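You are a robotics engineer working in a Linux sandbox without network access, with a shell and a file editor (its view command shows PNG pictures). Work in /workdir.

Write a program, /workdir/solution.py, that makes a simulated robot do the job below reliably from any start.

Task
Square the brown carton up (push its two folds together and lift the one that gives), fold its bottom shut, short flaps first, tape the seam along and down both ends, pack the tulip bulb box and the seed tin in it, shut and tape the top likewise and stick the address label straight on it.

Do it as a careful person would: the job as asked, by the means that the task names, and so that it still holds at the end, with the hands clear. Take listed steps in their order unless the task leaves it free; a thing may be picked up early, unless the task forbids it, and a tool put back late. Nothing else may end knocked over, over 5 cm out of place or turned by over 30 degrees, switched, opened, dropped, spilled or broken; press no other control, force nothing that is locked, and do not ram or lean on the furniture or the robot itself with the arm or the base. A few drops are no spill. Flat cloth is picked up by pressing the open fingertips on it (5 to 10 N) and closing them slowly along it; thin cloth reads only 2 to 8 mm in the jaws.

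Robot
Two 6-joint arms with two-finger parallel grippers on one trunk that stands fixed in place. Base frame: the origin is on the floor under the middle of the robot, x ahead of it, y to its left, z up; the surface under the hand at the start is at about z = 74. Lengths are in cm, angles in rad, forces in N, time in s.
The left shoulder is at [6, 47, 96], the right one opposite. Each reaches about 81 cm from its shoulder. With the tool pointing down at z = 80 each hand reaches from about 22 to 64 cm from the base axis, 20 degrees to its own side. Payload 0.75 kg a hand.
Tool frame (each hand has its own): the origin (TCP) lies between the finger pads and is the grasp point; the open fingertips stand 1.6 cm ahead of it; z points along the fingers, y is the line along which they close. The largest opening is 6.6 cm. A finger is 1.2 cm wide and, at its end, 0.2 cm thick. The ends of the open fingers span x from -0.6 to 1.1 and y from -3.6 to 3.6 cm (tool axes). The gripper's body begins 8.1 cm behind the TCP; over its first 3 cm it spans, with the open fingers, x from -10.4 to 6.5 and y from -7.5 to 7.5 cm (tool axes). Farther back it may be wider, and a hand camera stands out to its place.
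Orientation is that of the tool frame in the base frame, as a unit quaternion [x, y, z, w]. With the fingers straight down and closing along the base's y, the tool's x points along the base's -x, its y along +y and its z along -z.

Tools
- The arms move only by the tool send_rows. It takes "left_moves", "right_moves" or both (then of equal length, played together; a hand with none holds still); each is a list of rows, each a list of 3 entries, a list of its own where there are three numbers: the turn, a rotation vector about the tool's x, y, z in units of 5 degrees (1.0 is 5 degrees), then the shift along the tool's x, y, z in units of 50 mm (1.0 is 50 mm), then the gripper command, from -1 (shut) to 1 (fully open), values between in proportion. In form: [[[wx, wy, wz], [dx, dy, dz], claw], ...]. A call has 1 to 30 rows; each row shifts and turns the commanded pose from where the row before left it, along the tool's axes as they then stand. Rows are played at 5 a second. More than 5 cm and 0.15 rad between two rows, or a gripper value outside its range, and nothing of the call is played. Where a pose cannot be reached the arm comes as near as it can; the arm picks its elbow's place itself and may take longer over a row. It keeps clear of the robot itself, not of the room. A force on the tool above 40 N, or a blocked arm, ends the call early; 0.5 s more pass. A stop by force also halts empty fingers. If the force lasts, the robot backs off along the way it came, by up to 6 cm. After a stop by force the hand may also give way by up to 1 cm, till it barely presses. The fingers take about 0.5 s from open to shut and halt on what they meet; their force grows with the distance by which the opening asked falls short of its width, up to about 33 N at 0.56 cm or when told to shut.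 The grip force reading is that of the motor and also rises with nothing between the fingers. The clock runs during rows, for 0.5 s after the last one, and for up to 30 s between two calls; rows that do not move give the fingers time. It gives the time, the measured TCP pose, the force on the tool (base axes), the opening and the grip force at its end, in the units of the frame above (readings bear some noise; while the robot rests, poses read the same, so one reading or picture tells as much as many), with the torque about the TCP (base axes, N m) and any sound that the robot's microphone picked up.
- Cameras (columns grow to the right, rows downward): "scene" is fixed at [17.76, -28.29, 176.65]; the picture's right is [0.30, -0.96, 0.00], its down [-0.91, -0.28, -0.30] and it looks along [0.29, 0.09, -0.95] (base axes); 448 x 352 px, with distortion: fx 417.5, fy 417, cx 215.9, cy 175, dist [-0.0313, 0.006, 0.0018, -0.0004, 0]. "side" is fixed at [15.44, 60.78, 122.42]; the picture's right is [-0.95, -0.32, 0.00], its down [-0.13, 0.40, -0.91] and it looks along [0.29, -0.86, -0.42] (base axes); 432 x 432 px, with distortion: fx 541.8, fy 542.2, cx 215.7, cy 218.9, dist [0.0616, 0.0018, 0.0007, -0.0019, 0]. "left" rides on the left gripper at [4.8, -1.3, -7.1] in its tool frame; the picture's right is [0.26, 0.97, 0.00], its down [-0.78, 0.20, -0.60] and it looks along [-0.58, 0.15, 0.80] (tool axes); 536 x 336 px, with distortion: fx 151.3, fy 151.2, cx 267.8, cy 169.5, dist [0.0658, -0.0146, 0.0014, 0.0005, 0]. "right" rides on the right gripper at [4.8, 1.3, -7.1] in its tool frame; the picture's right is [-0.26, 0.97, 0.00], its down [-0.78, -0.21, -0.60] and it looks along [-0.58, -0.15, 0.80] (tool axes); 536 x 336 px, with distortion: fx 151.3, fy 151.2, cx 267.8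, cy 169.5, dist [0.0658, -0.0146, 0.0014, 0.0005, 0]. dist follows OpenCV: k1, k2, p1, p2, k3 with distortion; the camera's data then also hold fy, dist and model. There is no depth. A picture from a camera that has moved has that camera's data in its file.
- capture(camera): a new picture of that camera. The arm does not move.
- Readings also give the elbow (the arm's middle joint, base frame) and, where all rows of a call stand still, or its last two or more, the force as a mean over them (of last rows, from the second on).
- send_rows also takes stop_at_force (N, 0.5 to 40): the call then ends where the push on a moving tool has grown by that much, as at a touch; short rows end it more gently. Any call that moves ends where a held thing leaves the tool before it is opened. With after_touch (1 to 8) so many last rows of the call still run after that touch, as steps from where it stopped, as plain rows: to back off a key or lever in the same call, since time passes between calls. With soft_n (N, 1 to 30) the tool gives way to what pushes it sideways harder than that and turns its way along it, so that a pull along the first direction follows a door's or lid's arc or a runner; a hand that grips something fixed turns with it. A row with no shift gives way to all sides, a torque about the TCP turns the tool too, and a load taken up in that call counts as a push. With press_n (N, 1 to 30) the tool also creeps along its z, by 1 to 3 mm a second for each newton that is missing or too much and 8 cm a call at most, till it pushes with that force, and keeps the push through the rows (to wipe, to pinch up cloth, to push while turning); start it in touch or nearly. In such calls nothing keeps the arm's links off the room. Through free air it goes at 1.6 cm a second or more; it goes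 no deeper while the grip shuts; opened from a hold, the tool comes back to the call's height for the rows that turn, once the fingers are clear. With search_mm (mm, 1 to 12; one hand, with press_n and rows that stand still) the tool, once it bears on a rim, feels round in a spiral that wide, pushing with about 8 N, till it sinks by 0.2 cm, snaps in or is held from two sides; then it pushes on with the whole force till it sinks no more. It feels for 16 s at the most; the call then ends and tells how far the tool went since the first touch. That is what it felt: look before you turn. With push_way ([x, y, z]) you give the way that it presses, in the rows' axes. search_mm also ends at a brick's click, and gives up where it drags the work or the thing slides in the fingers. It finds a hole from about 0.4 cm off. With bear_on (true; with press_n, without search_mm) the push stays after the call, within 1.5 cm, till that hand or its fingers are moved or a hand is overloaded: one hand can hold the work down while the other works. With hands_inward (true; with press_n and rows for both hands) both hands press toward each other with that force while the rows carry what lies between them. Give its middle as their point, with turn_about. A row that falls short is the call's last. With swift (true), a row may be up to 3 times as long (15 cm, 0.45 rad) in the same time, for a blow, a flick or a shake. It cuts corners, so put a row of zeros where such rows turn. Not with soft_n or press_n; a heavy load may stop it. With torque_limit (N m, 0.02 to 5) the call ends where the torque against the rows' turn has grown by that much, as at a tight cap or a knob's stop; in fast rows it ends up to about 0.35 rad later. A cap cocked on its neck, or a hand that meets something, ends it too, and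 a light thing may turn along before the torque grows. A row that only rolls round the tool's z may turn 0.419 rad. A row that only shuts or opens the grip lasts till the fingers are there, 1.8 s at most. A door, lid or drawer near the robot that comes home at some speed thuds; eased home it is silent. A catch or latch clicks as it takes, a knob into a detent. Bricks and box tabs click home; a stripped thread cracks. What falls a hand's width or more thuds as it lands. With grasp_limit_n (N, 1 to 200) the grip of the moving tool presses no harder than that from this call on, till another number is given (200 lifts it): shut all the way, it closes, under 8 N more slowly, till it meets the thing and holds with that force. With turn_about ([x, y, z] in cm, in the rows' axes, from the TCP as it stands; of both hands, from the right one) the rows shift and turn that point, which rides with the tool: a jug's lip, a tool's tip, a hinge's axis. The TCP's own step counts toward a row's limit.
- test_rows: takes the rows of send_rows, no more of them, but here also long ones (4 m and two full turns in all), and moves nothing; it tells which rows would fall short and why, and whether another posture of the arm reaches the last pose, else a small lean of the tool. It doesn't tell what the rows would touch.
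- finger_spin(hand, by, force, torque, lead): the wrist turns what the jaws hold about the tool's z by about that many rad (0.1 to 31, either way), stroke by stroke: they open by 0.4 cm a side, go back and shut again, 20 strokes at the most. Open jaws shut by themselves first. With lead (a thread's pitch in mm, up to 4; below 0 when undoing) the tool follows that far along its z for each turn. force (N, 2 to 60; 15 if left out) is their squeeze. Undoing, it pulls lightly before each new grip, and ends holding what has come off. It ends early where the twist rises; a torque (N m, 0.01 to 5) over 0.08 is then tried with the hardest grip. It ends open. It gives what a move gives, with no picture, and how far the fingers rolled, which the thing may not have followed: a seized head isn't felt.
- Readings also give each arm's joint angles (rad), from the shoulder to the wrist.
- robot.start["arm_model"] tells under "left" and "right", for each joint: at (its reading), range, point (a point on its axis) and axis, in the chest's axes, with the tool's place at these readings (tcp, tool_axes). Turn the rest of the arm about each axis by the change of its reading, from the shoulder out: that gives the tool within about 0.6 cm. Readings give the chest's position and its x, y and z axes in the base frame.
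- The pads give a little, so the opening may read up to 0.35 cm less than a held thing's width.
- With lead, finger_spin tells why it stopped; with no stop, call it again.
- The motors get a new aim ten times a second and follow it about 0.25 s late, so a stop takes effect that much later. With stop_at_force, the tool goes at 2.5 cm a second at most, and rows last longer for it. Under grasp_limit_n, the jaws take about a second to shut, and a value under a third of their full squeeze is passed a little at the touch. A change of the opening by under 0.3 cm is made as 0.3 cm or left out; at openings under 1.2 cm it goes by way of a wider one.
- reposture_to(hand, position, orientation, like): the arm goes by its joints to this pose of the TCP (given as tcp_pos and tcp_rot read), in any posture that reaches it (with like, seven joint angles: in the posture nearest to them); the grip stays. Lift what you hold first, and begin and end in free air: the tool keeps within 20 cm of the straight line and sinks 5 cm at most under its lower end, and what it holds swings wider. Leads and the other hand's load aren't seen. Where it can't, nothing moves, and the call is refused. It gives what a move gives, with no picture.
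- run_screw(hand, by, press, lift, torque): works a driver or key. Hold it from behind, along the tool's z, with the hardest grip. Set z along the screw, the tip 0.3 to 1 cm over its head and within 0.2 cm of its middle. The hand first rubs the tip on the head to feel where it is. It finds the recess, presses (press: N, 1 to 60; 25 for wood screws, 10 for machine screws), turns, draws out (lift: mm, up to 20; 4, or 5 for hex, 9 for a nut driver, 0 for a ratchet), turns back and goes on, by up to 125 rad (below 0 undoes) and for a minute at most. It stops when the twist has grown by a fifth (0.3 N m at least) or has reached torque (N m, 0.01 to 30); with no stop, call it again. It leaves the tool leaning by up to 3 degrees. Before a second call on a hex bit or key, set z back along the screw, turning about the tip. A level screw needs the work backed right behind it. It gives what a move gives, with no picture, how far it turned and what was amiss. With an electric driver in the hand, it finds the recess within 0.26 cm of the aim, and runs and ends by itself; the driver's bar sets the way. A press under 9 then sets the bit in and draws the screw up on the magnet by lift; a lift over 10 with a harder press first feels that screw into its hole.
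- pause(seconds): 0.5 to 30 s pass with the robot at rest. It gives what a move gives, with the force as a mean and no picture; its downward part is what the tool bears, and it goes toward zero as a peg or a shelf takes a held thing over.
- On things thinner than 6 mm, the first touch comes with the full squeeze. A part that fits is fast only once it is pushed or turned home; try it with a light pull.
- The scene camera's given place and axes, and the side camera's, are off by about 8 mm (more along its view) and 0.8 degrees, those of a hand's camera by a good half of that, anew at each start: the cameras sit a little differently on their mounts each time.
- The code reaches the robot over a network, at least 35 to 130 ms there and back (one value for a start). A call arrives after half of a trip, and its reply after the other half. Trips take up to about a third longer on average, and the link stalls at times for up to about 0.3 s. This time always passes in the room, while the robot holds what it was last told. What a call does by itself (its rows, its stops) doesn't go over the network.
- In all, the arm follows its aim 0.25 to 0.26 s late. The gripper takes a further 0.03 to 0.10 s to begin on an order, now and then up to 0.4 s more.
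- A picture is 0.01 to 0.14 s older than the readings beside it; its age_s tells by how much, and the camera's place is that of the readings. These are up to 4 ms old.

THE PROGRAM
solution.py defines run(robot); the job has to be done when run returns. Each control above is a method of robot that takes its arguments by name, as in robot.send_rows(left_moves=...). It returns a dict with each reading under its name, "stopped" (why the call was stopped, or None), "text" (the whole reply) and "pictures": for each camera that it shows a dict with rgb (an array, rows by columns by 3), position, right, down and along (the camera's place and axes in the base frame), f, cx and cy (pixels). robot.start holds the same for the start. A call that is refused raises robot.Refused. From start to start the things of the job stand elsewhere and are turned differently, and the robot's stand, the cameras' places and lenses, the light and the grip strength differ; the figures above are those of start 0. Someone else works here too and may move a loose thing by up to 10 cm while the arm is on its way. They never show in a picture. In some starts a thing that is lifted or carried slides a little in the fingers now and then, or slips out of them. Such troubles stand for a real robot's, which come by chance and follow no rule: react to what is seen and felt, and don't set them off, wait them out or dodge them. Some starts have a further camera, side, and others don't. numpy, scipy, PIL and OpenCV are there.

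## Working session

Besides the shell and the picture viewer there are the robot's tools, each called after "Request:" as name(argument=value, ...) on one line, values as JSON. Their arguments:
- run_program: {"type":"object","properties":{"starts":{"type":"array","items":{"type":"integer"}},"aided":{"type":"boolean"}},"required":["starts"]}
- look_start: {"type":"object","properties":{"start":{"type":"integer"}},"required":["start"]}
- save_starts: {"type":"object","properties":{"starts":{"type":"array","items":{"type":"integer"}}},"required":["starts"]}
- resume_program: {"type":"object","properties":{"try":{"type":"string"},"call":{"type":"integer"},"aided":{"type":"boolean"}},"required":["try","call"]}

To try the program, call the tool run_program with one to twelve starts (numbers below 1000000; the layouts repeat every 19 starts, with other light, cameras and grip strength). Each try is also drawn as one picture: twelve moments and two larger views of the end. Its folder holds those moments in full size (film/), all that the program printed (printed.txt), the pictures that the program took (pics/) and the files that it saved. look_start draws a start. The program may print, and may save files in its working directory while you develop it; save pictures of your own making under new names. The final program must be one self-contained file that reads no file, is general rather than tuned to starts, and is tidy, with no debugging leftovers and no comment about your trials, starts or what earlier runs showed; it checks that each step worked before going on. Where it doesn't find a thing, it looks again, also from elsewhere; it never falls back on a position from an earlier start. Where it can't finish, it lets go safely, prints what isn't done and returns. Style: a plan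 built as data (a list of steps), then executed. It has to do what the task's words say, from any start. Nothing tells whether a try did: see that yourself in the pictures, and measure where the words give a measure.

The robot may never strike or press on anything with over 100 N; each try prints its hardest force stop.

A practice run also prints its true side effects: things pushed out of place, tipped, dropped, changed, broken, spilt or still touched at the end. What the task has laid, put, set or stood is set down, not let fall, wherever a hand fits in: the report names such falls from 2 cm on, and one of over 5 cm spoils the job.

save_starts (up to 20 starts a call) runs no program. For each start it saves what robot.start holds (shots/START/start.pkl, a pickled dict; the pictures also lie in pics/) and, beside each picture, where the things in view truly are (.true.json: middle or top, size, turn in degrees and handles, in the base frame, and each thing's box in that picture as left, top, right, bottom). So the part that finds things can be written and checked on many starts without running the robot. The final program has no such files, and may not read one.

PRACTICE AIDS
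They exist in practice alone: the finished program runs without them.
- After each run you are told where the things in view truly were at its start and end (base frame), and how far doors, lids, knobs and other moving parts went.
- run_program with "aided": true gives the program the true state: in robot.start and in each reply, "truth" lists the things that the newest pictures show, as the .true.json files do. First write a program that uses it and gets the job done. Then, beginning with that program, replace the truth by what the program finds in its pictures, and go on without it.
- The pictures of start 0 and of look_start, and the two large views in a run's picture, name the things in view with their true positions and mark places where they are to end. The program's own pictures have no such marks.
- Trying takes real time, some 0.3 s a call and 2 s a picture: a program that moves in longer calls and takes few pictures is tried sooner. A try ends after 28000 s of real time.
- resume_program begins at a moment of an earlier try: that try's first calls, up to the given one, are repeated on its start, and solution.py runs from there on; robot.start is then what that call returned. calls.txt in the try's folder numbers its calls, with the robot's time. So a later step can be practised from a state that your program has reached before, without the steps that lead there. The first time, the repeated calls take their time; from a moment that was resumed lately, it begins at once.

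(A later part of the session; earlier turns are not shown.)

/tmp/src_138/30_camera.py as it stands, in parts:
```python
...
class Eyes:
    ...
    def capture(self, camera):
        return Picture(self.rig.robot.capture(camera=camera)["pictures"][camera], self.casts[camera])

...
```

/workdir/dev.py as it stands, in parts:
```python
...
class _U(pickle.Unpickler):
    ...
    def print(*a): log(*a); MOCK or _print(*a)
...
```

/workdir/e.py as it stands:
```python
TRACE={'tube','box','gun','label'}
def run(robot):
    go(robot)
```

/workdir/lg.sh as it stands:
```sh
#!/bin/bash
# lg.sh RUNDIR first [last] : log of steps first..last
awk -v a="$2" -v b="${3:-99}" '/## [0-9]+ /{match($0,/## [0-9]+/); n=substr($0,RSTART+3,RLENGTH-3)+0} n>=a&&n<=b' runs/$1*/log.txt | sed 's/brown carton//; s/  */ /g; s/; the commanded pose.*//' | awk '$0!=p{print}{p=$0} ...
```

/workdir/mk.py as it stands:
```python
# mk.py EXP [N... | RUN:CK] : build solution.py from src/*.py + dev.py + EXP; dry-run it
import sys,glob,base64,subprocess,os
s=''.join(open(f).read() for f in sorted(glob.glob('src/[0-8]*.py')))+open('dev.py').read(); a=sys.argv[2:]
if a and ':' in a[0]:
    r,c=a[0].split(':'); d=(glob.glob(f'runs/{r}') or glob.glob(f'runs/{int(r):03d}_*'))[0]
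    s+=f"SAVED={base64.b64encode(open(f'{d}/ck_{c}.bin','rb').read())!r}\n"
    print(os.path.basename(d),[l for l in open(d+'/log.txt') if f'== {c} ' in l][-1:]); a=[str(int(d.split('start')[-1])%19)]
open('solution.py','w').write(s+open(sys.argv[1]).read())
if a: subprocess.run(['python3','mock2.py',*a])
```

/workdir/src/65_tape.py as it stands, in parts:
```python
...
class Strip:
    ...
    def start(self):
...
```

Request:
resume_program(try="138_start232", call=617)

```text
start 232: the program ran to its end; ended at 1089 s after 11 calls; force stops 0; side effects: none; picture: runs/140_start232/film.png
truly, at the start (base frame, cm): brown carton middle [36.9, -9.4, 74.2], turned -96.0 degrees; tulip bulb box middle [34.3, 11.4, 77.5], turned -30.0 degrees; brown carton inside top [32.4, -8.9, 81.8], turned -96.0 degrees; seed tin middle [30.4, 23.0, 77.7], turned 141.0 degrees; address label middle [55.1, 17.2, 81.5], turned -88.0 degrees; brown carton left bottom flap middle [28.8, -5.5, 74.8], turned to 0.0 degrees (shut 90.0, open 0.0); brown carton front bottom flap middle [28.0, -8.4, 74.2], turned to 0.0 degrees (shut 90.0, open 0.0); brown carton left wall middle [37.2, -6.4, 74.8], turned to 2.0 degrees (shut 90.0, open 0.0); brown carton back bottom flap middle [26.4, -23.3, 75.1], turned to 0.0 degrees (shut 90.0, open 0.0); brown carton back wall middle [35.3, -24.3, 75.1], turned to 178.0 degrees (shut 90.0, open 0.0); brown carton left top flap middle [45.6, -7.3, 74.8], turned to 0.0 degrees (shut 90.0, open 0.0); brown carton front top flap middle [45.7, -10.3, 74.2], turned to 0.0 degrees (shut 90.0, open 0.0); brown carton back top flap middle [44.1, -25.2, 75.1], turned to 0.0 degrees (shut 90.0, open 0.0); label feeder middle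 [57.7, 17.3, 77.7], turned -88.0 degrees
truly, at the end (base frame, cm): brown carton middle [46.0, -6.6, 79.2], turned -63.0 degrees; address label middle [42.4, -8.2, 84.5], turned -152.0 degrees
truly, parts that move: brown carton left bottom flap turns from 90 (shut) to 0 (open) degrees: 0 at the start, 0 to 93.3 on the way, 89.7 at the end; brown carton front bottom flap turns from 90 (shut) to 0 (open) degrees: 0 at the start, 0 to 90.3 on the way, 90 at the end; brown carton left wall turns from 90 (shut) to 0 (open) degrees: 2 at the start, 2 to 135 on the way, 88.9 at the end; brown carton back bottom flap turns from 90 (shut) to 0 (open) degrees: 0 at the start, -5.8 to 90.6 on the way, 90 at the end; brown carton back wall turns from 90 (shut) to 0 (open) degrees: 178 at the start, 45 to 178 on the way, 91.1 at the end; brown carton left top flap turns from 90 (shut) to 0 (open) degrees: 0 at the start, -1.5 to 101.5 on the way, 89.9 at the end; brown carton front top flap turns from 90 (shut) to 0 (open) degrees: 0 at the start, -1.8 to 90.6 on the way, 90.2 at the end; brown carton back top flap turns from 90 (shut) to 0 (open) degrees: 0 at the start, -0.8 to 90.3 on the way, 90.2 at the end
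```

```bash
cd /workdir && cp /tmp/solution_138.py solution.py; ls runs/140_start232/pics; python3 - <<'E'
import glob
from PIL import Image
fs=sorted(glob.glob('runs/140_start232/pics/*.png'),key=lambda f:int(f.split('/')[-1].split('_')[0]))[-3:]
W=Image.new('RGB',(432+2*536,432)); x=0
for f in fs:
    im=Image.open(f); W.paste(im,(x,0)); x+=im.width
W.save('v/a.png')
E
```

```text
673_scene.json
673_scene.png
674_side.json
674_side.png
680_left.json
680_left.png
681_right.json
681_right.png
```

View /workdir/v/a.png

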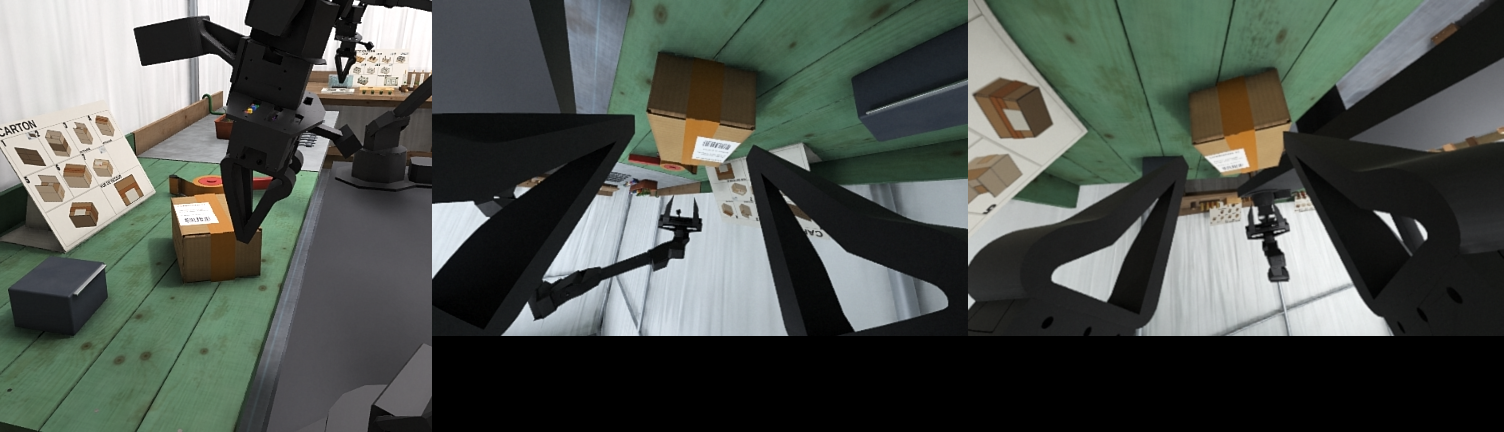

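```bash
cd /workdir && python3 mk.py e.py 13
```

```text
13 calls 435 rows 3126 20s {'7.stand_carton r room2': 0.0, '7.stand_carton r mount': -1.7, '19.stroke l room1': 0.02, '20.shift_hold l room1': 0.01, '22.shift_hold l room1': 0.01}
```

Request:
run_program(starts=[241,260,279,249,258,264], aided=true)

```text
start 241: the program ran to its end; ended at 1148 s after 698 calls; force stops 0; side effects: none; picture: runs/141_start241/film.png
truly, at the start (base frame, cm): brown carton middle [30.0, -22.0, 74.2], turned -90.0 degrees; tulip bulb box middle [24.3, -0.1, 77.5], turned -107.0 degrees; brown carton inside top [25.5, -22.0, 81.8], turned -90.0 degrees; seed tin middle [35.9, 10.0, 77.7], turned -171.0 degrees; address label middle [44.0, 1.5, 81.5], turned -90.0 degrees; label feeder middle [46.6, 1.5, 77.7], turned -90.0 degrees; brown carton back top flap middle [38.9, -37.0, 75.1], turned to 0.0 degrees (shut 90.0, open 0.0); brown carton left top flap middle [38.5, -19.0, 74.8], turned to 0.0 degrees (shut 90.0, open 0.0); brown carton left wall middle [30.0, -19.0, 74.8], turned to 2.0 degrees (shut 90.0, open 0.0); brown carton back wall middle [30.0, -37.0, 75.1], turned to 178.0 degrees (shut 90.0, open 0.0); brown carton right top flap middle [38.5, -40.0, 74.4], turned to -0.0 degrees (shut 90.0, open 0.0); brown carton right wall middle [30.0, -40.0, 74.4], turned to 2.0 degrees (shut 90.0, open 0.0); brown carton front top flap middle [38.9, -22.0, 74.2], turned to 0.0 degrees (shut 90.0, open 0.0); brown carton left bottom flap middle [21.5, -19.0, 74.8], turned to 0.0 degrees (shut 90.0, open 0.0); brown carton back bottom flap middle [21.1, -37.0, 75.1], turned to 0.0 degrees (shut 90.0, open 0.0); brown carton right bottom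 flap middle [21.5, -40.0, 74.4], turned to -0.0 degrees (shut 90.0, open 0.0)
truly, at the end (base frame, cm): brown carton middle [37.8, -11.8, 79.2], turned -78.0 degrees; tulip bulb box middle [30.2, -13.5, 78.0], turned 8.0 degrees; brown carton inside top [30.3, -13.4, 74.8], turned -78.0 degrees; seed tin middle [30.4, -7.2, 78.5], turned -73.0 degrees; address label middle [34.1, -13.0, 84.5], turned -169.0 degrees; red tape gun middle [33.4, -59.9, 76.9], turned 9.0 degrees
truly, parts that move: brown carton back top flap turns from 90 (shut) to 0 (open) degrees: 0 at the start, -1.4 to 90.3 on the way, 90 at the end; brown carton left top flap turns from 90 (shut) to 0 (open) degrees: 0 at the start, -3.2 to 96.1 on the way, 90 at the end; brown carton left wall turns from 90 (shut) to 0 (open) degrees: 2 at the start, 2 to 135 on the way, 88.1 at the end; brown carton back wall turns from 90 (shut) to 0 (open) degrees: 178 at the start, 45 to 178 on the way, 91.9 at the end; brown carton right top flap turns from 90 (shut) to 0 (open) degrees: -0 at the start, -0 to 132.9 on the way, 90 at the end; brown carton right wall turns from 90 (shut) to 0 (open) degrees: 2 at the start, 2 to 135 on the way, 88.1 at the end; brown carton front top flap turns from 90 (shut) to 0 (open) degrees: 0 at the start, 0 to 90.4 on the way, 90.3 at the end; brown carton left bottom flap turns from 90 (shut) to 0 (open) degrees: 0 at the start, 0 to 95.4 on the way, 89.7 at the end
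Trouble with 'slide the flat carton to where there is room': the flat carton did not come along

start 260: the program ran to its end; ended at 1115 s after 691 calls; force stops 0; side effects: none; picture: runs/141_start260/film.png
truly, at the start (base frame, cm): brown carton middle [30.0, -22.0, 74.2], turned -90.0 degrees; tulip bulb box middle [24.3, -0.1, 77.5], turned -107.0 degrees; brown carton inside top [25.5, -22.0, 81.8], turned -90.0 degrees; seed tin middle [35.9, 10.0, 77.7], turned -171.0 degrees; address label middle [44.0, 1.5, 81.5], turned -90.0 degrees; brown carton back top flap middle [38.9, -37.0, 75.1], turned to 0.0 degrees (shut 90.0, open 0.0); brown carton back wall middle [30.0, -37.0, 75.1], turned to 178.0 degrees (shut 90.0, open 0.0); brown carton right top flap middle [38.5, -40.0, 74.4], turned to -0.0 degrees (shut 90.0, open 0.0); brown carton right wall middle [30.0, -40.0, 74.4], turned to 2.0 degrees (shut 90.0, open 0.0); brown carton back bottom flap middle [21.1, -37.0, 75.1], turned to 0.0 degrees (shut 90.0, open 0.0); brown carton right bottom flap middle [21.5, -40.0, 74.4], turned to -0.0 degrees (shut 90.0, open 0.0); red tape gun middle [33.9, -60.1, 76.9], turned 10.0 degrees; brown carton front top flap middle [38.9, -22.0, 74.2], turned to 0.0 degrees (shut 90.0, open 0.0); brown carton left top flap middle [38.5, -19.0, 74.8], turned to 0.0 degrees (shut 90.0, open 0.0); brown carton left wall middle [30.0, -19.0, 74.8], turned to 2.0 degrees (shut 90.0, open 0.0); label feeder middle [46.6, 1.5, 77.7], turned -90.0 degrees
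truly, at the end (base frame, cm): brown carton middle [36.8, -12.7, 79.2], turned -80.0 degrees; tulip bulb box middle [29.6, -13.9, 77.8], turned 6.0 degrees; brown carton inside top [29.2, -14.0, 74.8], turned -80.0 degrees; seed tin middle [29.6, -7.9, 78.5], turned -78.0 degrees; address label middle [32.5, -13.3, 84.5], turned -169.0 degrees; red tape gun middle [33.8, -60.3, 76.9], turned 12.0 degrees
truly, parts that move: brown carton back top flap turns from 90 (shut) to 0 (open) degrees: 0 at the start, -2.2 to 90.3 on the way, 90.2 at the end; brown carton back wall turns from 90 (shut) to 0 (open) degrees: 178 at the start, 45 to 178 on the way, 90.4 at the end; brown carton right top flap turns from 90 (shut) to 0 (open) degrees: -0 at the start, -0 to 133.5 on the way, 89.9 at the end; brown carton right wall turns from 90 (shut) to 0 (open) degrees: 2 at the start, 2 to 135 on the way, 89.6 at the end; brown carton back bottom flap turns from 90 (shut) to 0 (open) degrees: 0 at the start, -16 to 90.6 on the way, 90 at the end; brown carton right bottom flap turns from 90 (shut) to 0 (open) degrees: -0 at the start, -0 to 132.9 on the way, 89.7 at the end; brown carton front top flap turns from 90 (shut) to 0 (open) degrees: 0 at the start, 0 to 90.4 on the way, 90.3 at the end; brown carton left top flap turns from 90 (shut) to 0 (open) degrees: 0 at the start, -2.5 to 95.7 on the way, 89.9 at the end
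Trouble with 'slide the flat carton to where there is room': the flat carton did not come along

start 279: the program ran to its end; ended at 1180 s after 748 calls; force stops 0; side effects: none; picture: runs/141_start279/film.png
truly, at the start (base frame, cm): brown carton middle [30.0, -22.0, 74.2], turned -90.0 degrees; tulip bulb box middle [24.3, -0.1, 77.5], turned -107.0 degrees; brown carton inside top [25.5, -22.0, 81.8], turned -90.0 degrees; seed tin middle [35.9, 10.0, 77.7], turned -171.0 degrees; address label middle [44.0, 1.5, 81.5], turned -90.0 degrees; brown carton back top flap middle [38.9, -37.0, 75.1], turned to 0.0 degrees (shut 90.0, open 0.0); label feeder middle [46.6, 1.5, 77.7], turned -90.0 degrees; brown carton back wall middle [30.0, -37.0, 75.1], turned to 178.0 degrees (shut 90.0, open 0.0); brown carton front top flap middle [38.9, -22.0, 74.2], turned to 0.0 degrees (shut 90.0, open 0.0); brown carton right top flap middle [38.5, -40.0, 74.4], turned to -0.0 degrees (shut 90.0, open 0.0); brown carton left top flap middle [38.5, -19.0, 74.8], turned to 0.0 degrees (shut 90.0, open 0.0); brown carton right wall middle [30.0, -40.0, 74.4], turned to 2.0 degrees (shut 90.0, open 0.0); brown carton left wall middle [30.0, -19.0, 74.8], turned to 2.0 degrees (shut 90.0, open 0.0); brown carton back bottom flap middle [21.1, -37.0, 75.1], turned to 0.0 degrees (shut 90.0, open 0.0); brown carton right bottom flap middle [21.5, -40.0, 74.4], turned to -0.0 degrees (shut 90.0, open 0.0); brown carton front bottom flap middle [21.1, -22.0, 74.2], turned to 0.0 degrees (shut 90.0, open 0.0)
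truly, at the end (base frame, cm): brown carton middle [38.0, -11.6, 79.2], turned -79.0 degrees; tulip bulb box middle [30.7, -13.0, 77.8], turned 10.0 degrees; brown carton inside top [30.5, -13.0, 74.8], turned -79.0 degrees; seed tin middle [30.9, -7.0, 78.5], turned -75.0 degrees; address label middle [34.0, -12.5, 84.5], turned -166.0 degrees; red tape gun middle [33.5, -60.1, 76.9], turned 10.0 degrees
truly, parts that move: brown carton back top flap turns from 90 (shut) to 0 (open) degrees: 0 at the start, -2 to 90.3 on the way, 90.2 at the end; brown carton back wall turns from 90 (shut) to 0 (open) degrees: 178 at the start, 45 to 178 on the way, 91.8 at the end; brown carton front top flap turns from 90 (shut) to 0 (open) degrees: 0 at the start, -1.2 to 90.3 on the way, 90.3 at the end; brown carton right top flap turns from 90 (shut) to 0 (open) degrees: -0 at the start, -0 to 133.2 on the way, 90 at the end; brown carton left top flap turns from 90 (shut) to 0 (open) degrees: 0 at the start, -3.2 to 95.9 on the way, 90 at the end; brown carton right wall turns from 90 (shut) to 0 (open) degrees: 2 at the start, 2 to 135 on the way, 88.2 at the end; brown carton left wall turns from 90 (shut) to 0 (open) degrees: 2 at the start, 2 to 135 on the way, 88.2 at the end; brown carton back bottom flap turns from 90 (shut) to 0 (open) degrees: 0 at the start, -15.6 to 90.4 on the way, 90 at the end
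Trouble with 'slide the flat carton to where there is room': the flat carton did not come along
Trouble with 'turn the carton over': the left hand fell short

start 249: the program ran to its end; ended at 1437 s after 930 calls; force stops 3, the hardest at 41 N; side effects: none; picture: runs/141_start249/film.png
truly, at the start (base frame, cm): brown carton middle [38.5, -20.2, 74.2], turned -79.0 degrees; tulip bulb box middle [35.2, -0.4, 77.5], turned 172.0 degrees; brown carton inside top [34.1, -21.0, 81.8], turned -79.0 degrees; seed tin middle [40.1, 13.6, 77.7], turned 23.0 degrees; address label middle [47.0, 0.7, 81.5], turned -97.0 degrees; label feeder middle [49.6, 0.4, 77.7], turned -97.0 degrees; brown carton back wall middle [41.2, -34.9, 75.1], turned to 178.0 degrees (shut 90.0, open 0.0); brown carton back bottom flap middle [32.5, -36.6, 75.1], turned to 0.0 degrees (shut 90.0, open 0.0); brown carton back top flap middle [50.0, -33.3, 75.1], turned to 0.0 degrees (shut 90.0, open 0.0); brown carton right bottom flap middle [33.4, -39.5, 74.4], turned to -0.0 degrees (shut 90.0, open 0.0); brown carton left wall middle [38.0, -17.2, 74.8], turned to 2.0 degrees (shut 90.0, open 0.0); brown carton front bottom flap middle [29.8, -21.8, 74.2], turned to 0.0 degrees (shut 90.0, open 0.0); brown carton left bottom flap middle [29.6, -18.8, 74.8], turned to 0.0 degrees (shut 90.0, open 0.0); brown carton right top flap middle [50.1, -36.4, 74.4], turned to -0.0 degrees (shut 90.0, open 0.0); brown carton front top flap middle [47.2, -18.6, 74.2], turned to 0.0 degrees (shut 90.0, open 0.0); brown carton left top flap middle [46.3, -15.7, 74.8], turned to 0.0 degrees (shut 90.0, open 0.0)
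truly, at the end (base frame, cm): tulip bulb box middle [34.3, -15.0, 77.8], turned -170.0 degrees; brown carton inside top [34.0, -14.8, 74.8], turned -77.0 degrees; seed tin middle [34.3, -9.2, 78.5], turned 121.0 degrees; address label middle [37.2, -14.1, 84.5], turned -167.0 degrees; red tape gun middle [39.4, -52.6, 76.9], turned -1.0 degrees
truly, parts that move: brown carton back wall turns from 90 (shut) to 0 (open) degrees: 178 at the start, 45 to 178 on the way, 91.6 at the end; brown carton back bottom flap turns from 90 (shut) to 0 (open) degrees: 0 at the start, -10.8 to 90.3 on the way, 90 at the end; brown carton back top flap turns from 90 (shut) to 0 (open) degrees: 0 at the start, -1.3 to 90.3 on the way, 90.2 at the end; brown carton right bottom flap turns from 90 (shut) to 0 (open) degrees: -0 at the start, -0.5 to 129.7 on the way, 89.7 at the end; brown carton left wall turns from 90 (shut) to 0 (open) degrees: 2 at the start, 2 to 135 on the way, 88.4 at the end; brown carton front bottom flap turns from 90 (shut) to 0 (open) degrees: 0 at the start, -6.4 to 90.3 on the way, 90 at the end; brown carton left bottom flap turns from 90 (shut) to 0 (open) degrees: 0 at the start, -0.8 to 94.9 on the way, 89.7 at the end; brown carton right top flap turns from 90 (shut) to 0 (open) degrees: -0 at the start, -0 to 127.6 on the way, 89.9 at the end
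Trouble with 'slide the flat carton to where there is room': the flat carton did not come along
Trouble with 'push the folds together and lift one': the fold did not give
Trouble with 'push the folds together and lift one': the fold did not give
Trouble with 'push the folds together and lift one': the fold did not give
Trouble with 'push the folds together and lift one': stopped in row 3 (right hand): the force on the tool passed its limit at 40 N (the readings are from after the stop); the commanded pose is now the measured one
Trouble with 'push the folds together and lift one': stopped in row 1 (left hand): the force on the tool passed its limit at 41 N (the readings are from after the stop); the commanded pose is now the measured one
Trouble with letting go: stopped in row 2 (right hand): the force on the tool passed its limit at 40 N (the readings are from after the stop); the commanded pose is now the measured one
Trouble with 'pack the seed tin': the seed tin has been moved

start 258: the program ran to its end; ended at 1152 s after 680 calls; force stops 0; side effects: none; picture: runs/141_start258/film.png
truly, at the start (base frame, cm): brown carton middle [35.0, -27.0, 74.2], turned -90.0 degrees; tulip bulb box middle [38.7, -7.2, 77.5], turned -97.0 degrees; brown carton inside top [30.5, -27.0, 81.8], turned -90.0 degrees; seed tin middle [28.4, -9.9, 77.7], turned 46.0 degrees; address label middle [49.0, -3.5, 81.5], turned -90.0 degrees; brown carton back bottom flap middle [26.1, -42.0, 75.1], turned to 0.0 degrees (shut 90.0, open 0.0); brown carton back wall middle [35.0, -42.0, 75.1], turned to 178.0 degrees (shut 90.0, open 0.0); brown carton front bottom flap middle [26.1, -27.0, 74.2], turned to 0.0 degrees (shut 90.0, open 0.0); brown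 carton left bottom flap middle [26.5, -24.0, 74.8], turned to 0.0 degrees (shut 90.0, open 0.0); brown carton left wall middle [35.0, -24.0, 74.8], turned to 2.0 degrees (shut 90.0, open 0.0); brown carton right bottom flap middle [26.5, -45.0, 74.4], turned to -0.0 degrees (shut 90.0, open 0.0); brown carton right wall middle [35.0, -45.0, 74.4], turned to 2.0 degrees (shut 90.0, open 0.0); brown carton back top flap middle [43.9, -42.0, 75.1], turned to 0.0 degrees (shut 90.0, open 0.0); label feeder middle [51.6, -3.5, 77.7], turned -90.0 degrees; brown carton front top flap middle [43.9, -27.0, 74.2], turned to 0.0 degrees (shut 90.0, open 0.0); brown carton left top flap middle [43.5, -24.0, 74.8], turned to 0.0 degrees (shut 90.0, open 0.0)
truly, at the end (base frame, cm): tulip bulb box middle [36.3, -18.4, 77.8], turned 13.0 degrees; brown carton inside top [35.6, -18.5, 74.8], turned -75.0 degrees; seed tin middle [35.7, -12.6, 78.5], turned 147.0 degrees; address label middle [38.8, -17.5, 84.5], turned -165.0 degrees; red tape gun middle [38.4, -65.2, 76.9], turned 10.0 degrees
truly, parts that move: brown carton back bottom flap turns from 90 (shut) to 0 (open) degrees: 0 at the start, -11.1 to 90.4 on the way, 90 at the end; brown carton back wall turns from 90 (shut) to 0 (open) degrees: 178 at the start, 45 to 178 on the way, 91.4 at the end; brown carton front bottom flap turns from 90 (shut) to 0 (open) degrees: 0 at the start, -0.6 to 90.3 on the way, 90 at the end; brown carton left bottom flap turns from 90 (shut) to 0 (open) degrees: 0 at the start, 0 to 101.1 on the way, 89.7 at the end; brown carton left wall turns from 90 (shut) to 0 (open) degrees: 2 at the start, 2 to 135 on the way, 88.6 at the end; brown carton right bottom flap turns from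 90 (shut) to 0 (open) degrees: -0 at the start, -0 to 129.6 on the way, 89.7 at the end; brown carton right wall turns from 90 (shut) to 0 (open) degrees: 2 at the start, 2 to 135 on the way, 88.6 at the end; brown carton back top flap turns from 90 (shut) to 0 (open) degrees: 0 at the start, 0 to 90.3 on the way, 90.2 at the end

start 264: the program ran to its end; ended at 1143 s after 730 calls; force stops 0; side effects: none; picture: runs/141_start264/film.png
truly, at the start (base frame, cm): brown carton middle [30.2, -12.2, 74.2], turned -66.0 degrees; tulip bulb box middle [31.0, 6.0, 77.5], turned 15.0 degrees; brown carton inside top [26.1, -14.0, 81.8], turned -66.0 degrees; seed tin middle [22.3, 15.3, 77.7], turned -105.0 degrees; address label middle [36.1, 19.0, 81.5], turned -54.0 degrees; label feeder middle [38.2, 20.5, 77.7], turned -54.0 degrees; brown carton left top flap middle [36.7, -6.0, 74.8], turned to 0.0 degrees (shut 90.0, open 0.0); brown carton left wall middle [28.9, -9.5, 74.8], turned to 2.0 degrees (shut 90.0, open 0.0); brown carton front top flap middle [38.3, -8.6, 74.2], turned to 0.0 degrees (shut 90.0, open 0.0); brown carton back wall middle [36.2, -25.9, 75.1], turned to 178.0 degrees (shut 90.0, open 0.0); brown carton left bottom flap middle [21.2, -12.9, 74.8], turned to 0.0 degrees (shut 90.0, open 0.0); brown carton front bottom flap middle [22.0, -15.8, 74.2], turned to 0.0 degrees (shut 90.0, open 0.0); brown carton back bottom flap middle [28.1, -29.5, 75.1], turned to 0.0 degrees (shut 90.0, open 0.0); brown carton back top flap middle [44.4, -22.3, 75.1], turned to 0.0 degrees (shut 90.0, open 0.0); brown carton right wall middle [37.5, -28.7, 74.4], turned to 2.0 degrees (shut 90.0, open 0.0); brown carton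 right bottom flap middle [29.7, -32.1, 74.4], turned to -0.0 degrees (shut 90.0, open 0.0)
truly, at the end (base frame, cm): brown carton middle [44.4, -7.2, 79.2], turned -64.0 degrees; tulip bulb box middle [37.1, -10.8, 77.8], turned 24.0 degrees; brown carton inside top [37.5, -10.5, 74.8], turned -64.0 degrees; seed tin middle [36.4, -4.9, 78.5], turned -21.0 degrees; address label middle [40.3, -9.0, 84.5], turned -154.0 degrees; red tape gun middle [38.1, -53.6, 76.9], turned 12.0 degrees; label feeder middle [38.2, 20.5, 77.7], turned -54.0 degrees
truly, parts that move: brown carton left top flap turns from 90 (shut) to 0 (open) degrees: 0 at the start, -1.4 to 97.7 on the way, 89.9 at the end; brown carton left wall turns from 90 (shut) to 0 (open) degrees: 2 at the start, 2 to 135 on the way, 88.4 at the end; brown carton front top flap turns from 90 (shut) to 0 (open) degrees: 0 at the start, 0 to 90.3 on the way, 90.2 at the end; brown carton back wall turns from 90 (shut) to 0 (open) degrees: 178 at the start, 45 to 178 on the way, 91.6 at the end; brown carton left bottom flap turns from 90 (shut) to 0 (open) degrees: 0 at the start, 0 to 93.4 on the way, 89.7 at the end; brown carton front bottom flap turns from 90 (shut) to 0 (open) degrees: 0 at the start, 0 to 90.3 on the way, 90 at the end; brown carton back bottom flap turns from 90 (shut) to 0 (open) degrees: 0 at the start, -7 to 90.4 on the way, 90 at the end; brown carton back top flap turns from 90 (shut) to 0 (open) degrees: 0 at the start, -1.2 to 90.3 on the way, 90.2 at the end
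Trouble with 'slide the flat carton to where there is room': the flat carton did not come along
Trouble with 'push the folds together and lift one': the flat carton did not come along
```

```bash
cd /workdir && cp /tmp/solution_138.py solution.py; W=190 ./lg.sh 141_start279 14 14 | sed "s/hand out of reach, approached as far as the arm can//"; for s in 241 260 249 258; do W=150 ./lg.sh 141_start$s 14 14 | grep -E "az|short" | sed "s/hand out of reach, approached as far as the arm can//" | tail -n +3; done; W=200 ./lg.sh 141_start249 4 5
```

```text
## 14 turn the carton over
 see standing carton (31.1,-15.6,-71) [ 1.7 90. 90. 90. 90. 0.1 -0. ] m=0.75 #398 | rightB=90 wall [-0.2 -7.9 -5.2] -0.4
 az [ 0.16 -0.01] 0.14 4.37
 az [0.31 0.18] -0.11 4.16
 [ 403 ["left : row 4 (row 4: the arm would meet the robot's body; short by 1.8 cm and 0.0 rad)"] ]
 [ 404 ["left : row 1 (row 1: the arm would meet the robot's body; short by 4.0 cm and 0.017 rad)"] ]
Trouble with 'turn the carton over': the left hand fell short
## 14 turn the carton over
 see standing carton (31.1,-15.6,-71) [ 1.7 90. 90. 90. 90. 0.1 -0. ] m=0.77 #413 | rightB=90 wall [-0.2 -7.9 -5.2] -0.5
 l tip [28.3 -4.1 87.8] err [ 0.26 -0.02 0.17] [-0.3 -0.1 0.4] F [-6. 18. 6.] w 6.6
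 r tip [ 33.5 -25.2 87.8] err [ 0.07 -0.09 -0.27] [-0.5 -0.1 -0.1] F [ 1. -14. 2.] w 6.6
 backB=90 frontB=90 leftB=90 leftW=88 rightB=90 c=[ 31. -14.6 86.6] yaw=-74 ez=0.00 a=[ 0. 0. -1.]
 see standing carton (31.2,-14.6,-74) [ 1.4 90. 90. 90. 90. 0. -0. ] m=0.79 #432 | rightB=90 wall [-0.3 -7.9 -5.2] 0.5
 az [-0.03 -0.01] 0.23 4.37
 az [0.36 0.21] 1.43 3.64
 l tip [28.2 -4.1 98. ] err [ 0.33 0.38 -0.5 ] [0.5 0. 0.2] F [-5. 19. -4.] w 6.6
 r tip [ 34.1 -25. 98. ] err [ 0.22 -0.11 0.14] [-0.3 -0.3 -0.1] F [ 5. -18. -2.] w 6.6
 backB=90 frontB=90 leftB=90 leftW=88 rightB=90 c=[ 31.3 -14.2 98.8] yaw=-73 ez=-0.01 a=[ 0. 0.01 -1. ]
 l tip [28.1 4.5 86.6] err [ 0.2 0.33 -0.1 ] [0.3 0.3 0.6] F [-3. 16. 3.] w 6.6
 r tip [ 29.2 -17.2 86.6] err [-0.53 0.25 -0.01] [-0.1 1.1 0.4] F [ -1. -14. 1.] w 6.6
 backB=90 frontB=90 leftB=90 leftW=88 rightB=90 c=[28.5 -6. 85. ] yaw=-89 ez=-0.02 a=[ 0. -0.02 1. ]
 az -1.17
 see standing carton (28.8,-6.1,-88) [-1.3 0.1 0.7 -0.7 1.2 0. 0. ] m=0.96 #457 | wall [-0. 7.4 -5.2] 1.0
== 15 call 457 t 730
 az -0.97
 az -1.45
 [ 593 ["left : row 1 (row 1: the arm would meet the robot's body; short by 1.1 cm and 0.017 rad)"]
 [ 594 ["left : row 1 (row 1: the arm would meet the robot's body; short by 0.4 cm and 0.017 rad)"]
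 az -0.38
 az -1.51
## 4 slide the flat carton to where there is room
 see lying carton (37.0,-9.6,-80) [1.2] m=0.97 #79 | front err [0.4 0.1] -0.8
 see lying carton (33.8,-7.9,-97) [1.] m=0.94 #95 | c=[ 31.2 -26. 74.6] yaw=-97 ez=0.00 a=[ 0.99 -0.13 0. ] front err [0.4 0.1] -0.4
Trouble with 'slide the flat carton to where there is room': the flat carton did not come along
## 4 slide the flat carton to where there is room
 see lying carton (33.8,-7.9,-97) [1.] m=0.95 #100 | c=[ 31.2 -26. 74.6] yaw=-97 ez=0.00 a=[ 0.99 -0.13 0. ] front err [0.4 0.1] -0.4
 see lying carton (31.4,-7.9,-90) [1.2] m=0.90 #116 | c=[ 31.2 -26.3 74.6] yaw=-89 ez=0.00 a=[1. 0.01 0. ] front err [0.3 0.2] 0.3
== 5 call 116 t 188
## 5 push the folds together and lift one
 see lying carton (31.4,-7.9,-90) [1.2] m=0.90 #116 | c=[ 31.2 -26.3 74.6] yaw=-89 ez=0.00 a=[1. 0.01 0. ] front err [0.3 0.2] 0.3
 [ 125 ["stopped in row 9 (left hand): the force on the tool changed by as much as was asked
 [ 128 ["stopped in row 8 (right hand): the force on the tool changed by as much as was asked
 l tip [31.5 -6.9 73.9] err [-0.2 -0.07 -0.02] [ 0.1 -0.1 -0.4] F [-1. 9. -0.] w 0.0
 r tip [ 31.6 -43.7 74.2] err [0.68 0.71 0.56] [ 0.4 -1.5 0.2] F [ 4. -8. 1.] w 0.0
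 l tip [31.4 -6.9 73.9] err [-0.35 0.11 -0.12] [ 0.4 0.1 -0.5] F [-3. 13. -1.] w 0.0
 r tip [ 31.6 -41.3 82.2] err [0.6 0.45 0.78] [ 0.9 -1.6 0. ] F [ 0. -8. -2.] w 0.0
 see lying carton (30.0,-7.4,-87) [6.2] m=0.86 #150 | c=[ 30.5 -25.6 75.3] yaw=-88 ez=0.00 a=[1. 0.04 0. ] front err [0.2 0.1] 0.5
Trouble with 'push the folds together and lift one': the fold did not give
## 5 push the folds together and lift one
 see lying carton (30.1,-7.5,-87) [2.9] m=0.95 #154 | c=[ 30.5 -25.6 75.3] yaw=-88 ez=0.00 a=[1. 0.04 0. ] front err [0.4 0.1] 0.7
 see lying carton (32.2,-8.0,-93) [1.6] m=0.96 #169 | c=[ 31. -26.2 74.8] yaw=-93 ez=0.00 a=[ 1. -0.05 0. ] front err [0.3 0.2] 0.1
 [ 177 ["stopped in row 9 (left hand): the force on the tool changed by as much as was asked
 [ 180 ["stopped in row 9 (right hand): the force on the tool changed by as much as was asked
 l tip [32.5 -7.2 73.9] err [-0.49 -0.18 -0.02] [ 0.3 0.1 -0.5] F [-0. 9. 1.] w 0.0
 r tip [ 30.4 -44. 74.3] err [0.46 0.46 0.53] [ 0.1 -1.4 0.1] F [ 2. -8. -1.] w 0.0
 l tip [32.3 -7.2 73.9] err [-1.68 -1.47 0.75] [-0.8 -0.3 -1.5] F [-3. 5. 1.] w 0.0
 r tip [ 30.5 -41.6 82.2] err [0.24 1.28 0.64] [ 1.3 -1.5 0.9] F [ 0. -1. -3.] w 0.0
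 l tip [32.3 -7.2 73.9] err [-0.84 -1.01 0.73] [-0.7 -0.3 -1.1] F [-2. 2. 1.] w 0.0
 r tip [ 30.9 -34.3 87.8] err [0. 0.84 0.98] [ 1.4 -1.9 0.8] F [-2. -3. -2.] w 0.0
 see lying carton (29.7,-8.6,-87) [2.9] m=0.85 #203 | c=[ 30.3 -26.8 75. ] yaw=-87 ez=0.00 a=[1. 0.05 0. ] front err [0.3 0.1] 0.1
Trouble with 'push the folds together and lift one': the fold did not give
## 5 push the folds together and lift one
 see lying carton (29.7,-8.5,-87) [1.9] m=0.90 #207 | c=[ 30.3 -26.8 75. ] yaw=-87 ez=0.00 a=[1. 0.05 0. ] front err [0.4 0.1] 0.2
 see lying carton (32.6,-8.2,-94) [1.4] m=0.98 #222 | c=[ 31. -26.4 74.8] yaw=-94 ez=0.00 a=[ 1. -0.07 0. ] front err [0.3 0.1] -0.0
 [ 231 ["stopped in row 9 (left hand): the force on the tool changed by as much as was asked
 [ 234 ["stopped in row 9 (right hand): the force on the tool changed by as much as was asked
 l tip [32.6 -7.3 73.9] err [-0.52 -0.22 -0.03] [ 0.2 -0. -0.5] F [-1. 11. 0.] w 0.0
 r tip [ 30.1 -44. 74.1] err [0.61 0.46 0.52] [-0.1 -1.7 0.3] F [ 1. -8. -1.] w 0.0
 l tip [32.7 -7.3 73.9] err [-1.88 -1.6 0.77] [-1. -0.3 -2. ] F [-3. 6. 2.] w 0.0
 r tip [ 30.2 -41.6 82.2] err [0.52 1.15 0.66] [ 0.8 -1.7 0.5] F [-1. -0. -4.] w 0.0
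 l tip [32.7 -7.3 73.9] err [-1.01 -1.09 0.7 ] [-0.7 -0.2 -1.2] F [-2. 3. 1.] w 0.0
 r tip [ 30.8 -34.3 87.8] err [0.14 0.66 0.69] [ 1.1 -1.8 0.3] F [-3. -1. -1.] w 0.0
 see lying carton (30.2,-8.8,-88) [3.] m=0.87 #257 | c=[ 30.6 -27. 74.9] yaw=-88 ez=0.00 a=[1. 0.04 0. ] front err [0.2 0.1] 0.2
Trouble with 'push the folds together and lift one': the fold did not give
## 5 push the folds together and lift one
 see lying carton (30.3,-8.7,-88) [1.8] m=0.91 #261 | c=[ 30.6 -27. 74.9] yaw=-88 ez=0.00 a=[1. 0.04 0. ] front err [0.3 0.1] 0.3
 [ 266 ['stopped in row 3 (right hand): the force on the tool passed its limit at 40 N (the readings are from after the stop)
Trouble with 'push the folds together and lift one': stopped in row 3 (right hand): the force on the tool passed its limit at 40 N (the readings are from after the stop)
## 5 push the folds together and lift one
 see lying carton (30.3,-8.7,-88) [1.5] m=0.90 #275 | c=[ 30.6 -27. 74.8] yaw=-88 ez=0.00 a=[1. 0.04 0. ] front err [0.3 0.1] 0.2
 see lying carton (32.1,-8.1,-92) [1.5] m=0.92 #290 | c=[ 31.2 -26.4 74.8] yaw=-92 ez=0.00 a=[ 1. -0.03 0. ] front err [0.3 0.1] 0.2
 [ 298 ["stopped in row 9 (left hand): the force on the tool changed by as much as was asked
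 [ 301 ["stopped in row 7 (right hand): the force on the tool changed by as much as was asked
 l tip [32.3 -7.4 73.9] err [-0.56 -0.21 -0.05] [ 0.1 -0.1 -0.7] F [0. 9. 1.] w 0.0
 r tip [ 30.9 -44.2 74.2] err [0.6 0.5 0.55] [ 0.1 -1.2 0.3] F [ 3. -8. -2.] w 0.0
 [ 307 ['stopped in row 1 (left hand): the force on the tool passed its limit at 41 N (the readings are from after the stop)
Trouble with 'push the folds together and lift one': stopped in row 1 (left hand): the force on the tool passed its limit at 41 N (the readings are from after the stop)
 [ 309 ['stopped in row 2 (right hand): the force on the tool passed its limit at 40 N (the readings are from after the stop)
Trouble with letting go: stopped in row 2 (right hand): the force on the tool passed its limit at 40 N (the readings are from after the stop)
## 5 push the folds together and lift one
 see lying carton (31.0,-6.8,-90) [7.5] m=0.84 #324 | c=[ 30.6 -25. 75.5] yaw=-91 ez=0.00 a=[ 1. -0.01 0. ] front err [0.3 0.1] -0.2
 see lying carton (31.2,-6.9,-90) [2.9] m=0.97 #324 | c=[ 30.6 -25. 75.5] yaw=-91 ez=0.00 a=[ 1. -0.01 0. ] front err [0.5 0.1] 0.0
 [ 333 ["stopped in row 10 (left hand): the force on the tool changed by as much as was asked
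 [ 336 ["stopped in row 9 (right hand): the force on the tool changed by as much as was asked
 l tip [31.4 -6.1 73.9] err [-0.73 -0.29 -0.01] [ 0.2 0. -1. ] F [-3. 11. 0.] w 0.0
 r tip [ 31.2 -42.9 74.2] err [0.98 0.42 0.54] [ 0.1 -2. 0.2] F [ 3. -9. -3.] w 0.0
 l tip [31.2 -6.1 73.9] err [-0.73 -0.7 0.52] [-0.6 -0.2 -0.9] F [-2. 8. 1.] w 0.0
 r tip [ 31.2 -40.6 82.2] err [0.79 0.86 0.82] [ 1.1 -2.3 0.6] F [-0. -3. -3.] w 0.0
 l tip [31.2 -6.1 73.9] err [-0.63 -0.63 0.44] [-0.4 -0.3 -1. ] F [-3. 5. -0.] w 0.0
 r tip [ 31.2 -33.2 87.8] err [0.43 0.39 0.99] [ 0.9 -2.3 0.5] F [-2. -4. -0.] w 0.0
 see lying carton (30.5,-6.4,-90) [22.] m=0.77 #359 | c=[ 30.2 -24.2 77.2] yaw=-90 ez=0.00 a=[1. 0. 0.] front err [0.2 0.2] -0.2
== 6 call 359 t 550
```

```bash
cd /workdir && cat t56.py | head -20; sed -n 1,36p dev.py | cut -c1-220
```

```text
# t56.py RUN step hand slice: joints and orientation error
import numpy as np,glob,cv2,sys,re
exec(open('src/10_geometry.py').read())
np.set_printoptions(suppress=True,precision=2,linewidth=200)
D=np.load(f'runs/{sys.argv[1]}/data.npy'); D=D[(D[:,0]==int(sys.argv[2]))&np.isin(D[:,2],['lr'.index(c) for c in sys.argv[3]])]
for r in eval('D['+sys.argv[4]+']'):
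    h=HANDS[int(r[2])]; P,Q=forward(h,r[3:9]),forward(h,r[15:21])
    print(int(r[1]),h[0],tip_of(Q).round(1),r[15:21],'e',(tip_of(P)-tip_of(Q)).round(1),deg(rotvec(P.R@Q.R.T)).round(),'F',-r[21:24].round())
# ---------------- development harness (not part of the final program)
import warnings; warnings.simplefilter("ignore")
import os,pickle,base64,zlib,time,traceback,io
np.set_printoptions(suppress=True,precision=2,linewidth=200)
_print=print
MOCK=bool(os.environ.get('MOCK')); TRACE=set(); LOG=[]
def log(*a,end='\n'): LOG.append(' '.join(map(str,a))+end); MOCK and _print(*a,end=end)
def flush():
    if not MOCK: open('log.txt','w').write(''.join(LOG))
class Proxy:
    def __init__(s,robot,n=0): s.r=robot; s.n=n; s.start=robot.start; s.Refused=robot.Refused; s.truth={}; s.all={}; s.t=0; s.pics=0; s.note(robot.start)
    def note(s,r):
        if isinstance(r.get('truth'),list) and r['truth']: s.truth={t['name']:t for t in r['truth']}; s.all.update(s.truth)
        if 'left_tcp_pos' in r: s.last=r; s.t=r.get('t',0)
    def __getattr__(s,k):
        if k.startswith('__') or k=='r': raise AttributeError(k)
        def f(**kw):
            s.n+=1
            try: r=getattr(s.r,k)(**kw)
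            except s.Refused as e: log('  REFUSED',s.n,k,kw.get('hand'),np.round(s.last[kw['hand']+'_joint angles'],2) if 'hand' in kw else '',np.round(kw.get('like',0),2),e); raise
            s.note(r); s.pics+=k=='capture'
            ex=[l[:200] for l in r.get('text','').split('\n') if l.strip() and 'stops so far' not in l and not l.startswith(('t:','left_','right_','left joints','right joints','chest ','truth','picture'))] if k!='capture
            if ex and not MOCK: log('  [',s.n,ex,']') if 'heard' not in ex[0] or len(ex)>1 else log(ex[0][7:].upper(),end=' ')
            return r
        return f
    def __getstate__(s): return {'n':s.n,'all':s.all,'last':{k:v for k,v in s.last.items() if k!='pictures'}}
Eyes.__getstate__=lambda s:{**s.__dict__,'latest':{}}
class _P(pickle.Pickler):
    def persistent_id(s,o):
        if isinstance(o,(type,type(log))) and globals().get(o.__name__) is o and o.__module__==__name__: return o.__name__
class _U(pickle.Unpickler):
    def persistent_load(s,n): return globals()[n]
def ck(job,name):
    if not MOCK: f=io.BytesIO(); _P(f).dump(job); open(f'ck_{name}.bin','wb').write(zlib.compress(f.getvalue()))
    log(f'== {name} call {job.rig.robot.n} t {job.rig.robot.t:.0f}'); flush()
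def restore(robot):
```

```bash
cd /workdir && sed -n 261,270p runs/141_start249/calls.txt | tr '\n' ';'; cat > solution.py <<'E'
def run(robot):
    print("\n".join(l for l in robot.start["text"].split("\n") if l.startswith(("left_t","right","stopped"))))
    robot.capture(camera="scene"); robot.capture(camera="right")
E
```

```text
261 407.0 s capture;262 410.0 s send_rows;263 411.6 s send_rows;264 412.9 s send_rows;265 413.9 s send_rows;266 415.4 s send_rows;267 416.1 s send_rows;268 417.3 s send_rows;269 418.9 s send_rows;270 420.6 s send_rows;
```

Request:
resume_program(try="141_start249", call=266)

```text
start 249: the program ran to its end; ended at 416 s after 2 calls; force stops 1, the hardest at 40 N; side effects: order carton back is still touched; order carton left is still touched; picture: runs/142_start249/film.png
truly, at the start (base frame, cm): brown carton middle [38.5, -20.2, 74.2], turned -79.0 degrees; tulip bulb box middle [35.2, -0.4, 77.5], turned 172.0 degrees; brown carton inside top [34.1, -21.0, 81.8], turned -79.0 degrees; seed tin middle [40.1, 13.6, 77.7], turned 23.0 degrees; address label middle [47.0, 0.7, 81.5], turned -97.0 degrees; label feeder middle [49.6, 0.4, 77.7], turned -97.0 degrees; brown carton back wall middle [41.2, -34.9, 75.1], turned to 178.0 degrees (shut 90.0, open 0.0); brown carton back bottom flap middle [32.5, -36.6, 75.1], turned to 0.0 degrees (shut 90.0, open 0.0); brown carton back top flap middle [50.0, -33.3, 75.1], turned to 0.0 degrees (shut 90.0, open 0.0); brown carton right bottom flap middle [33.4, -39.5, 74.4], turned to -0.0 degrees (shut 90.0, open 0.0); brown carton left wall middle [38.0, -17.2, 74.8], turned to 2.0 degrees (shut 90.0, open 0.0); brown carton front bottom flap middle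 [29.8, -21.8, 74.2], turned to 0.0 degrees (shut 90.0, open 0.0); brown carton left bottom flap middle [29.6, -18.8, 74.8], turned to 0.0 degrees (shut 90.0, open 0.0); brown carton right top flap middle [50.1, -36.4, 74.4], turned to -0.0 degrees (shut 90.0, open 0.0); brown carton front top flap middle [47.2, -18.6, 74.2], turned to 0.0 degrees (shut 90.0, open 0.0); brown carton left top flap middle [46.3, -15.7, 74.8], turned to 0.0 degrees (shut 90.0, open 0.0)
truly, at the end (base frame, cm): brown carton middle [30.4, -19.5, 74.2], turned -88.0 degrees; tulip bulb box middle [49.7, 22.1, 77.5], turned 171.0 degrees; brown carton inside top [25.9, -19.7, 81.9], turned -88.0 degrees; seed tin middle [40.1, 13.6, 77.7], turned 23.0 degrees; address label middle [47.0, 0.7, 81.5], turned -97.0 degrees; brown carton back wall middle [30.9, -34.5, 75.1], turned to 178.0 degrees (shut 90.0, open 0.0); brown carton left wall middle [30.3, -16.5, 74.9], turned to 2.0 degrees (shut 90.0, open 0.0); brown carton back bottom flap middle [22.1, -34.8, 75.0], turned to 0.3 degrees (shut 90.0, open 0.0); brown carton back top flap middle [39.8, -34.2, 75.1], turned to 0.1 degrees (shut 90.0, open 0.0); brown carton front bottom flap middle [21.5, -19.8, 74.3], turned to 0.5 degrees (shut 90.0, open 0.0); brown carton front top flap middle [39.3, -19.2, 74.3], turned to 0.8 degrees (shut 90.0, open 0.0); brown carton right bottom flap middle [22.6, -37.8, 74.4], turned to 0.1 degrees (shut 90.0, open 0.0); brown carton left bottom flap middle [21.8, -16.8, 74.9], turned to -0.5 degrees (shut 90.0, open 0.0); brown carton right top flap middle [39.5, -37.2, 74.4], turned to 0.3 degrees (shut 90.0, open 0.0); brown carton left top flap middle [38.8, -16.2, 74.9], turned to -0.5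 degrees (shut 90.0, open 0.0); red tape gun middle [39.4, -52.8, 76.9], turned -2.0 degrees
truly, parts that move: brown carton back wall turns from 90 (shut) to 0 (open) degrees: 178 at the start, 155.4 to 178 on the way, 178 at the end; brown carton back bottom flap turns from 90 (shut) to 0 (open) degrees: 0 at the start, 0 to 1.3 on the way, 0.3 at the end; brown carton back top flap turns from 90 (shut) to 0 (open) degrees: 0 at the start, 0 to 0.1 on the way, 0.1 at the end; brown carton right bottom flap turns from 90 (shut) to 0 (open) degrees: -0 at the start, -0.5 to 0.4 on the way, 0.1 at the end; brown carton left wall turns from 90 (shut) to 0 (open) degrees: 2 at the start, 2 to 24.6 on the way, 2 at the end; brown carton front bottom flap turns from 90 (shut) to 0 (open) degrees: 0 at the start, 0 to 0.6 on the way, 0.5 at the end; brown carton left bottom flap turns from 90 (shut) to 0 (open) degrees: 0 at the start, -0.8 to 0 on the way, -0.5 at the end; brown carton right top flap turns from 90 (shut) to 0 (open) degrees: -0 at the start, -0 to 0.4 on the way, 0.3 at the end
left_tcp_pos: [19.69, 41.99, 105.59]
left_tcp_rot: [0.001, 0.996, -0.032, 0.087]
right_tcp_pos: [30.8, -26.99, 76.75]
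right_tcp_rot: [-0.051, 0.998, -0.021, 0.003]
right_ft_force: [-1.3, -0.6, 5.3]
right_moment: [-0.11, -0.02, -0.01]
right_gripper_width: 6.58
right_finger_force: 0.1
right_joint angles: [0.702, 0.36, 0.0, 2.215, -0.065, 0.59, 0.654]
right_elbow: [18.3, -36.61, 122.0]
right joints allow a turn about the tool's z of: [2.269, -3.665]
stopped in row 3 (right hand): the force on the tool passed its limit at 40 N (the readings are from after the stop); the commanded pose is now the measured one
```

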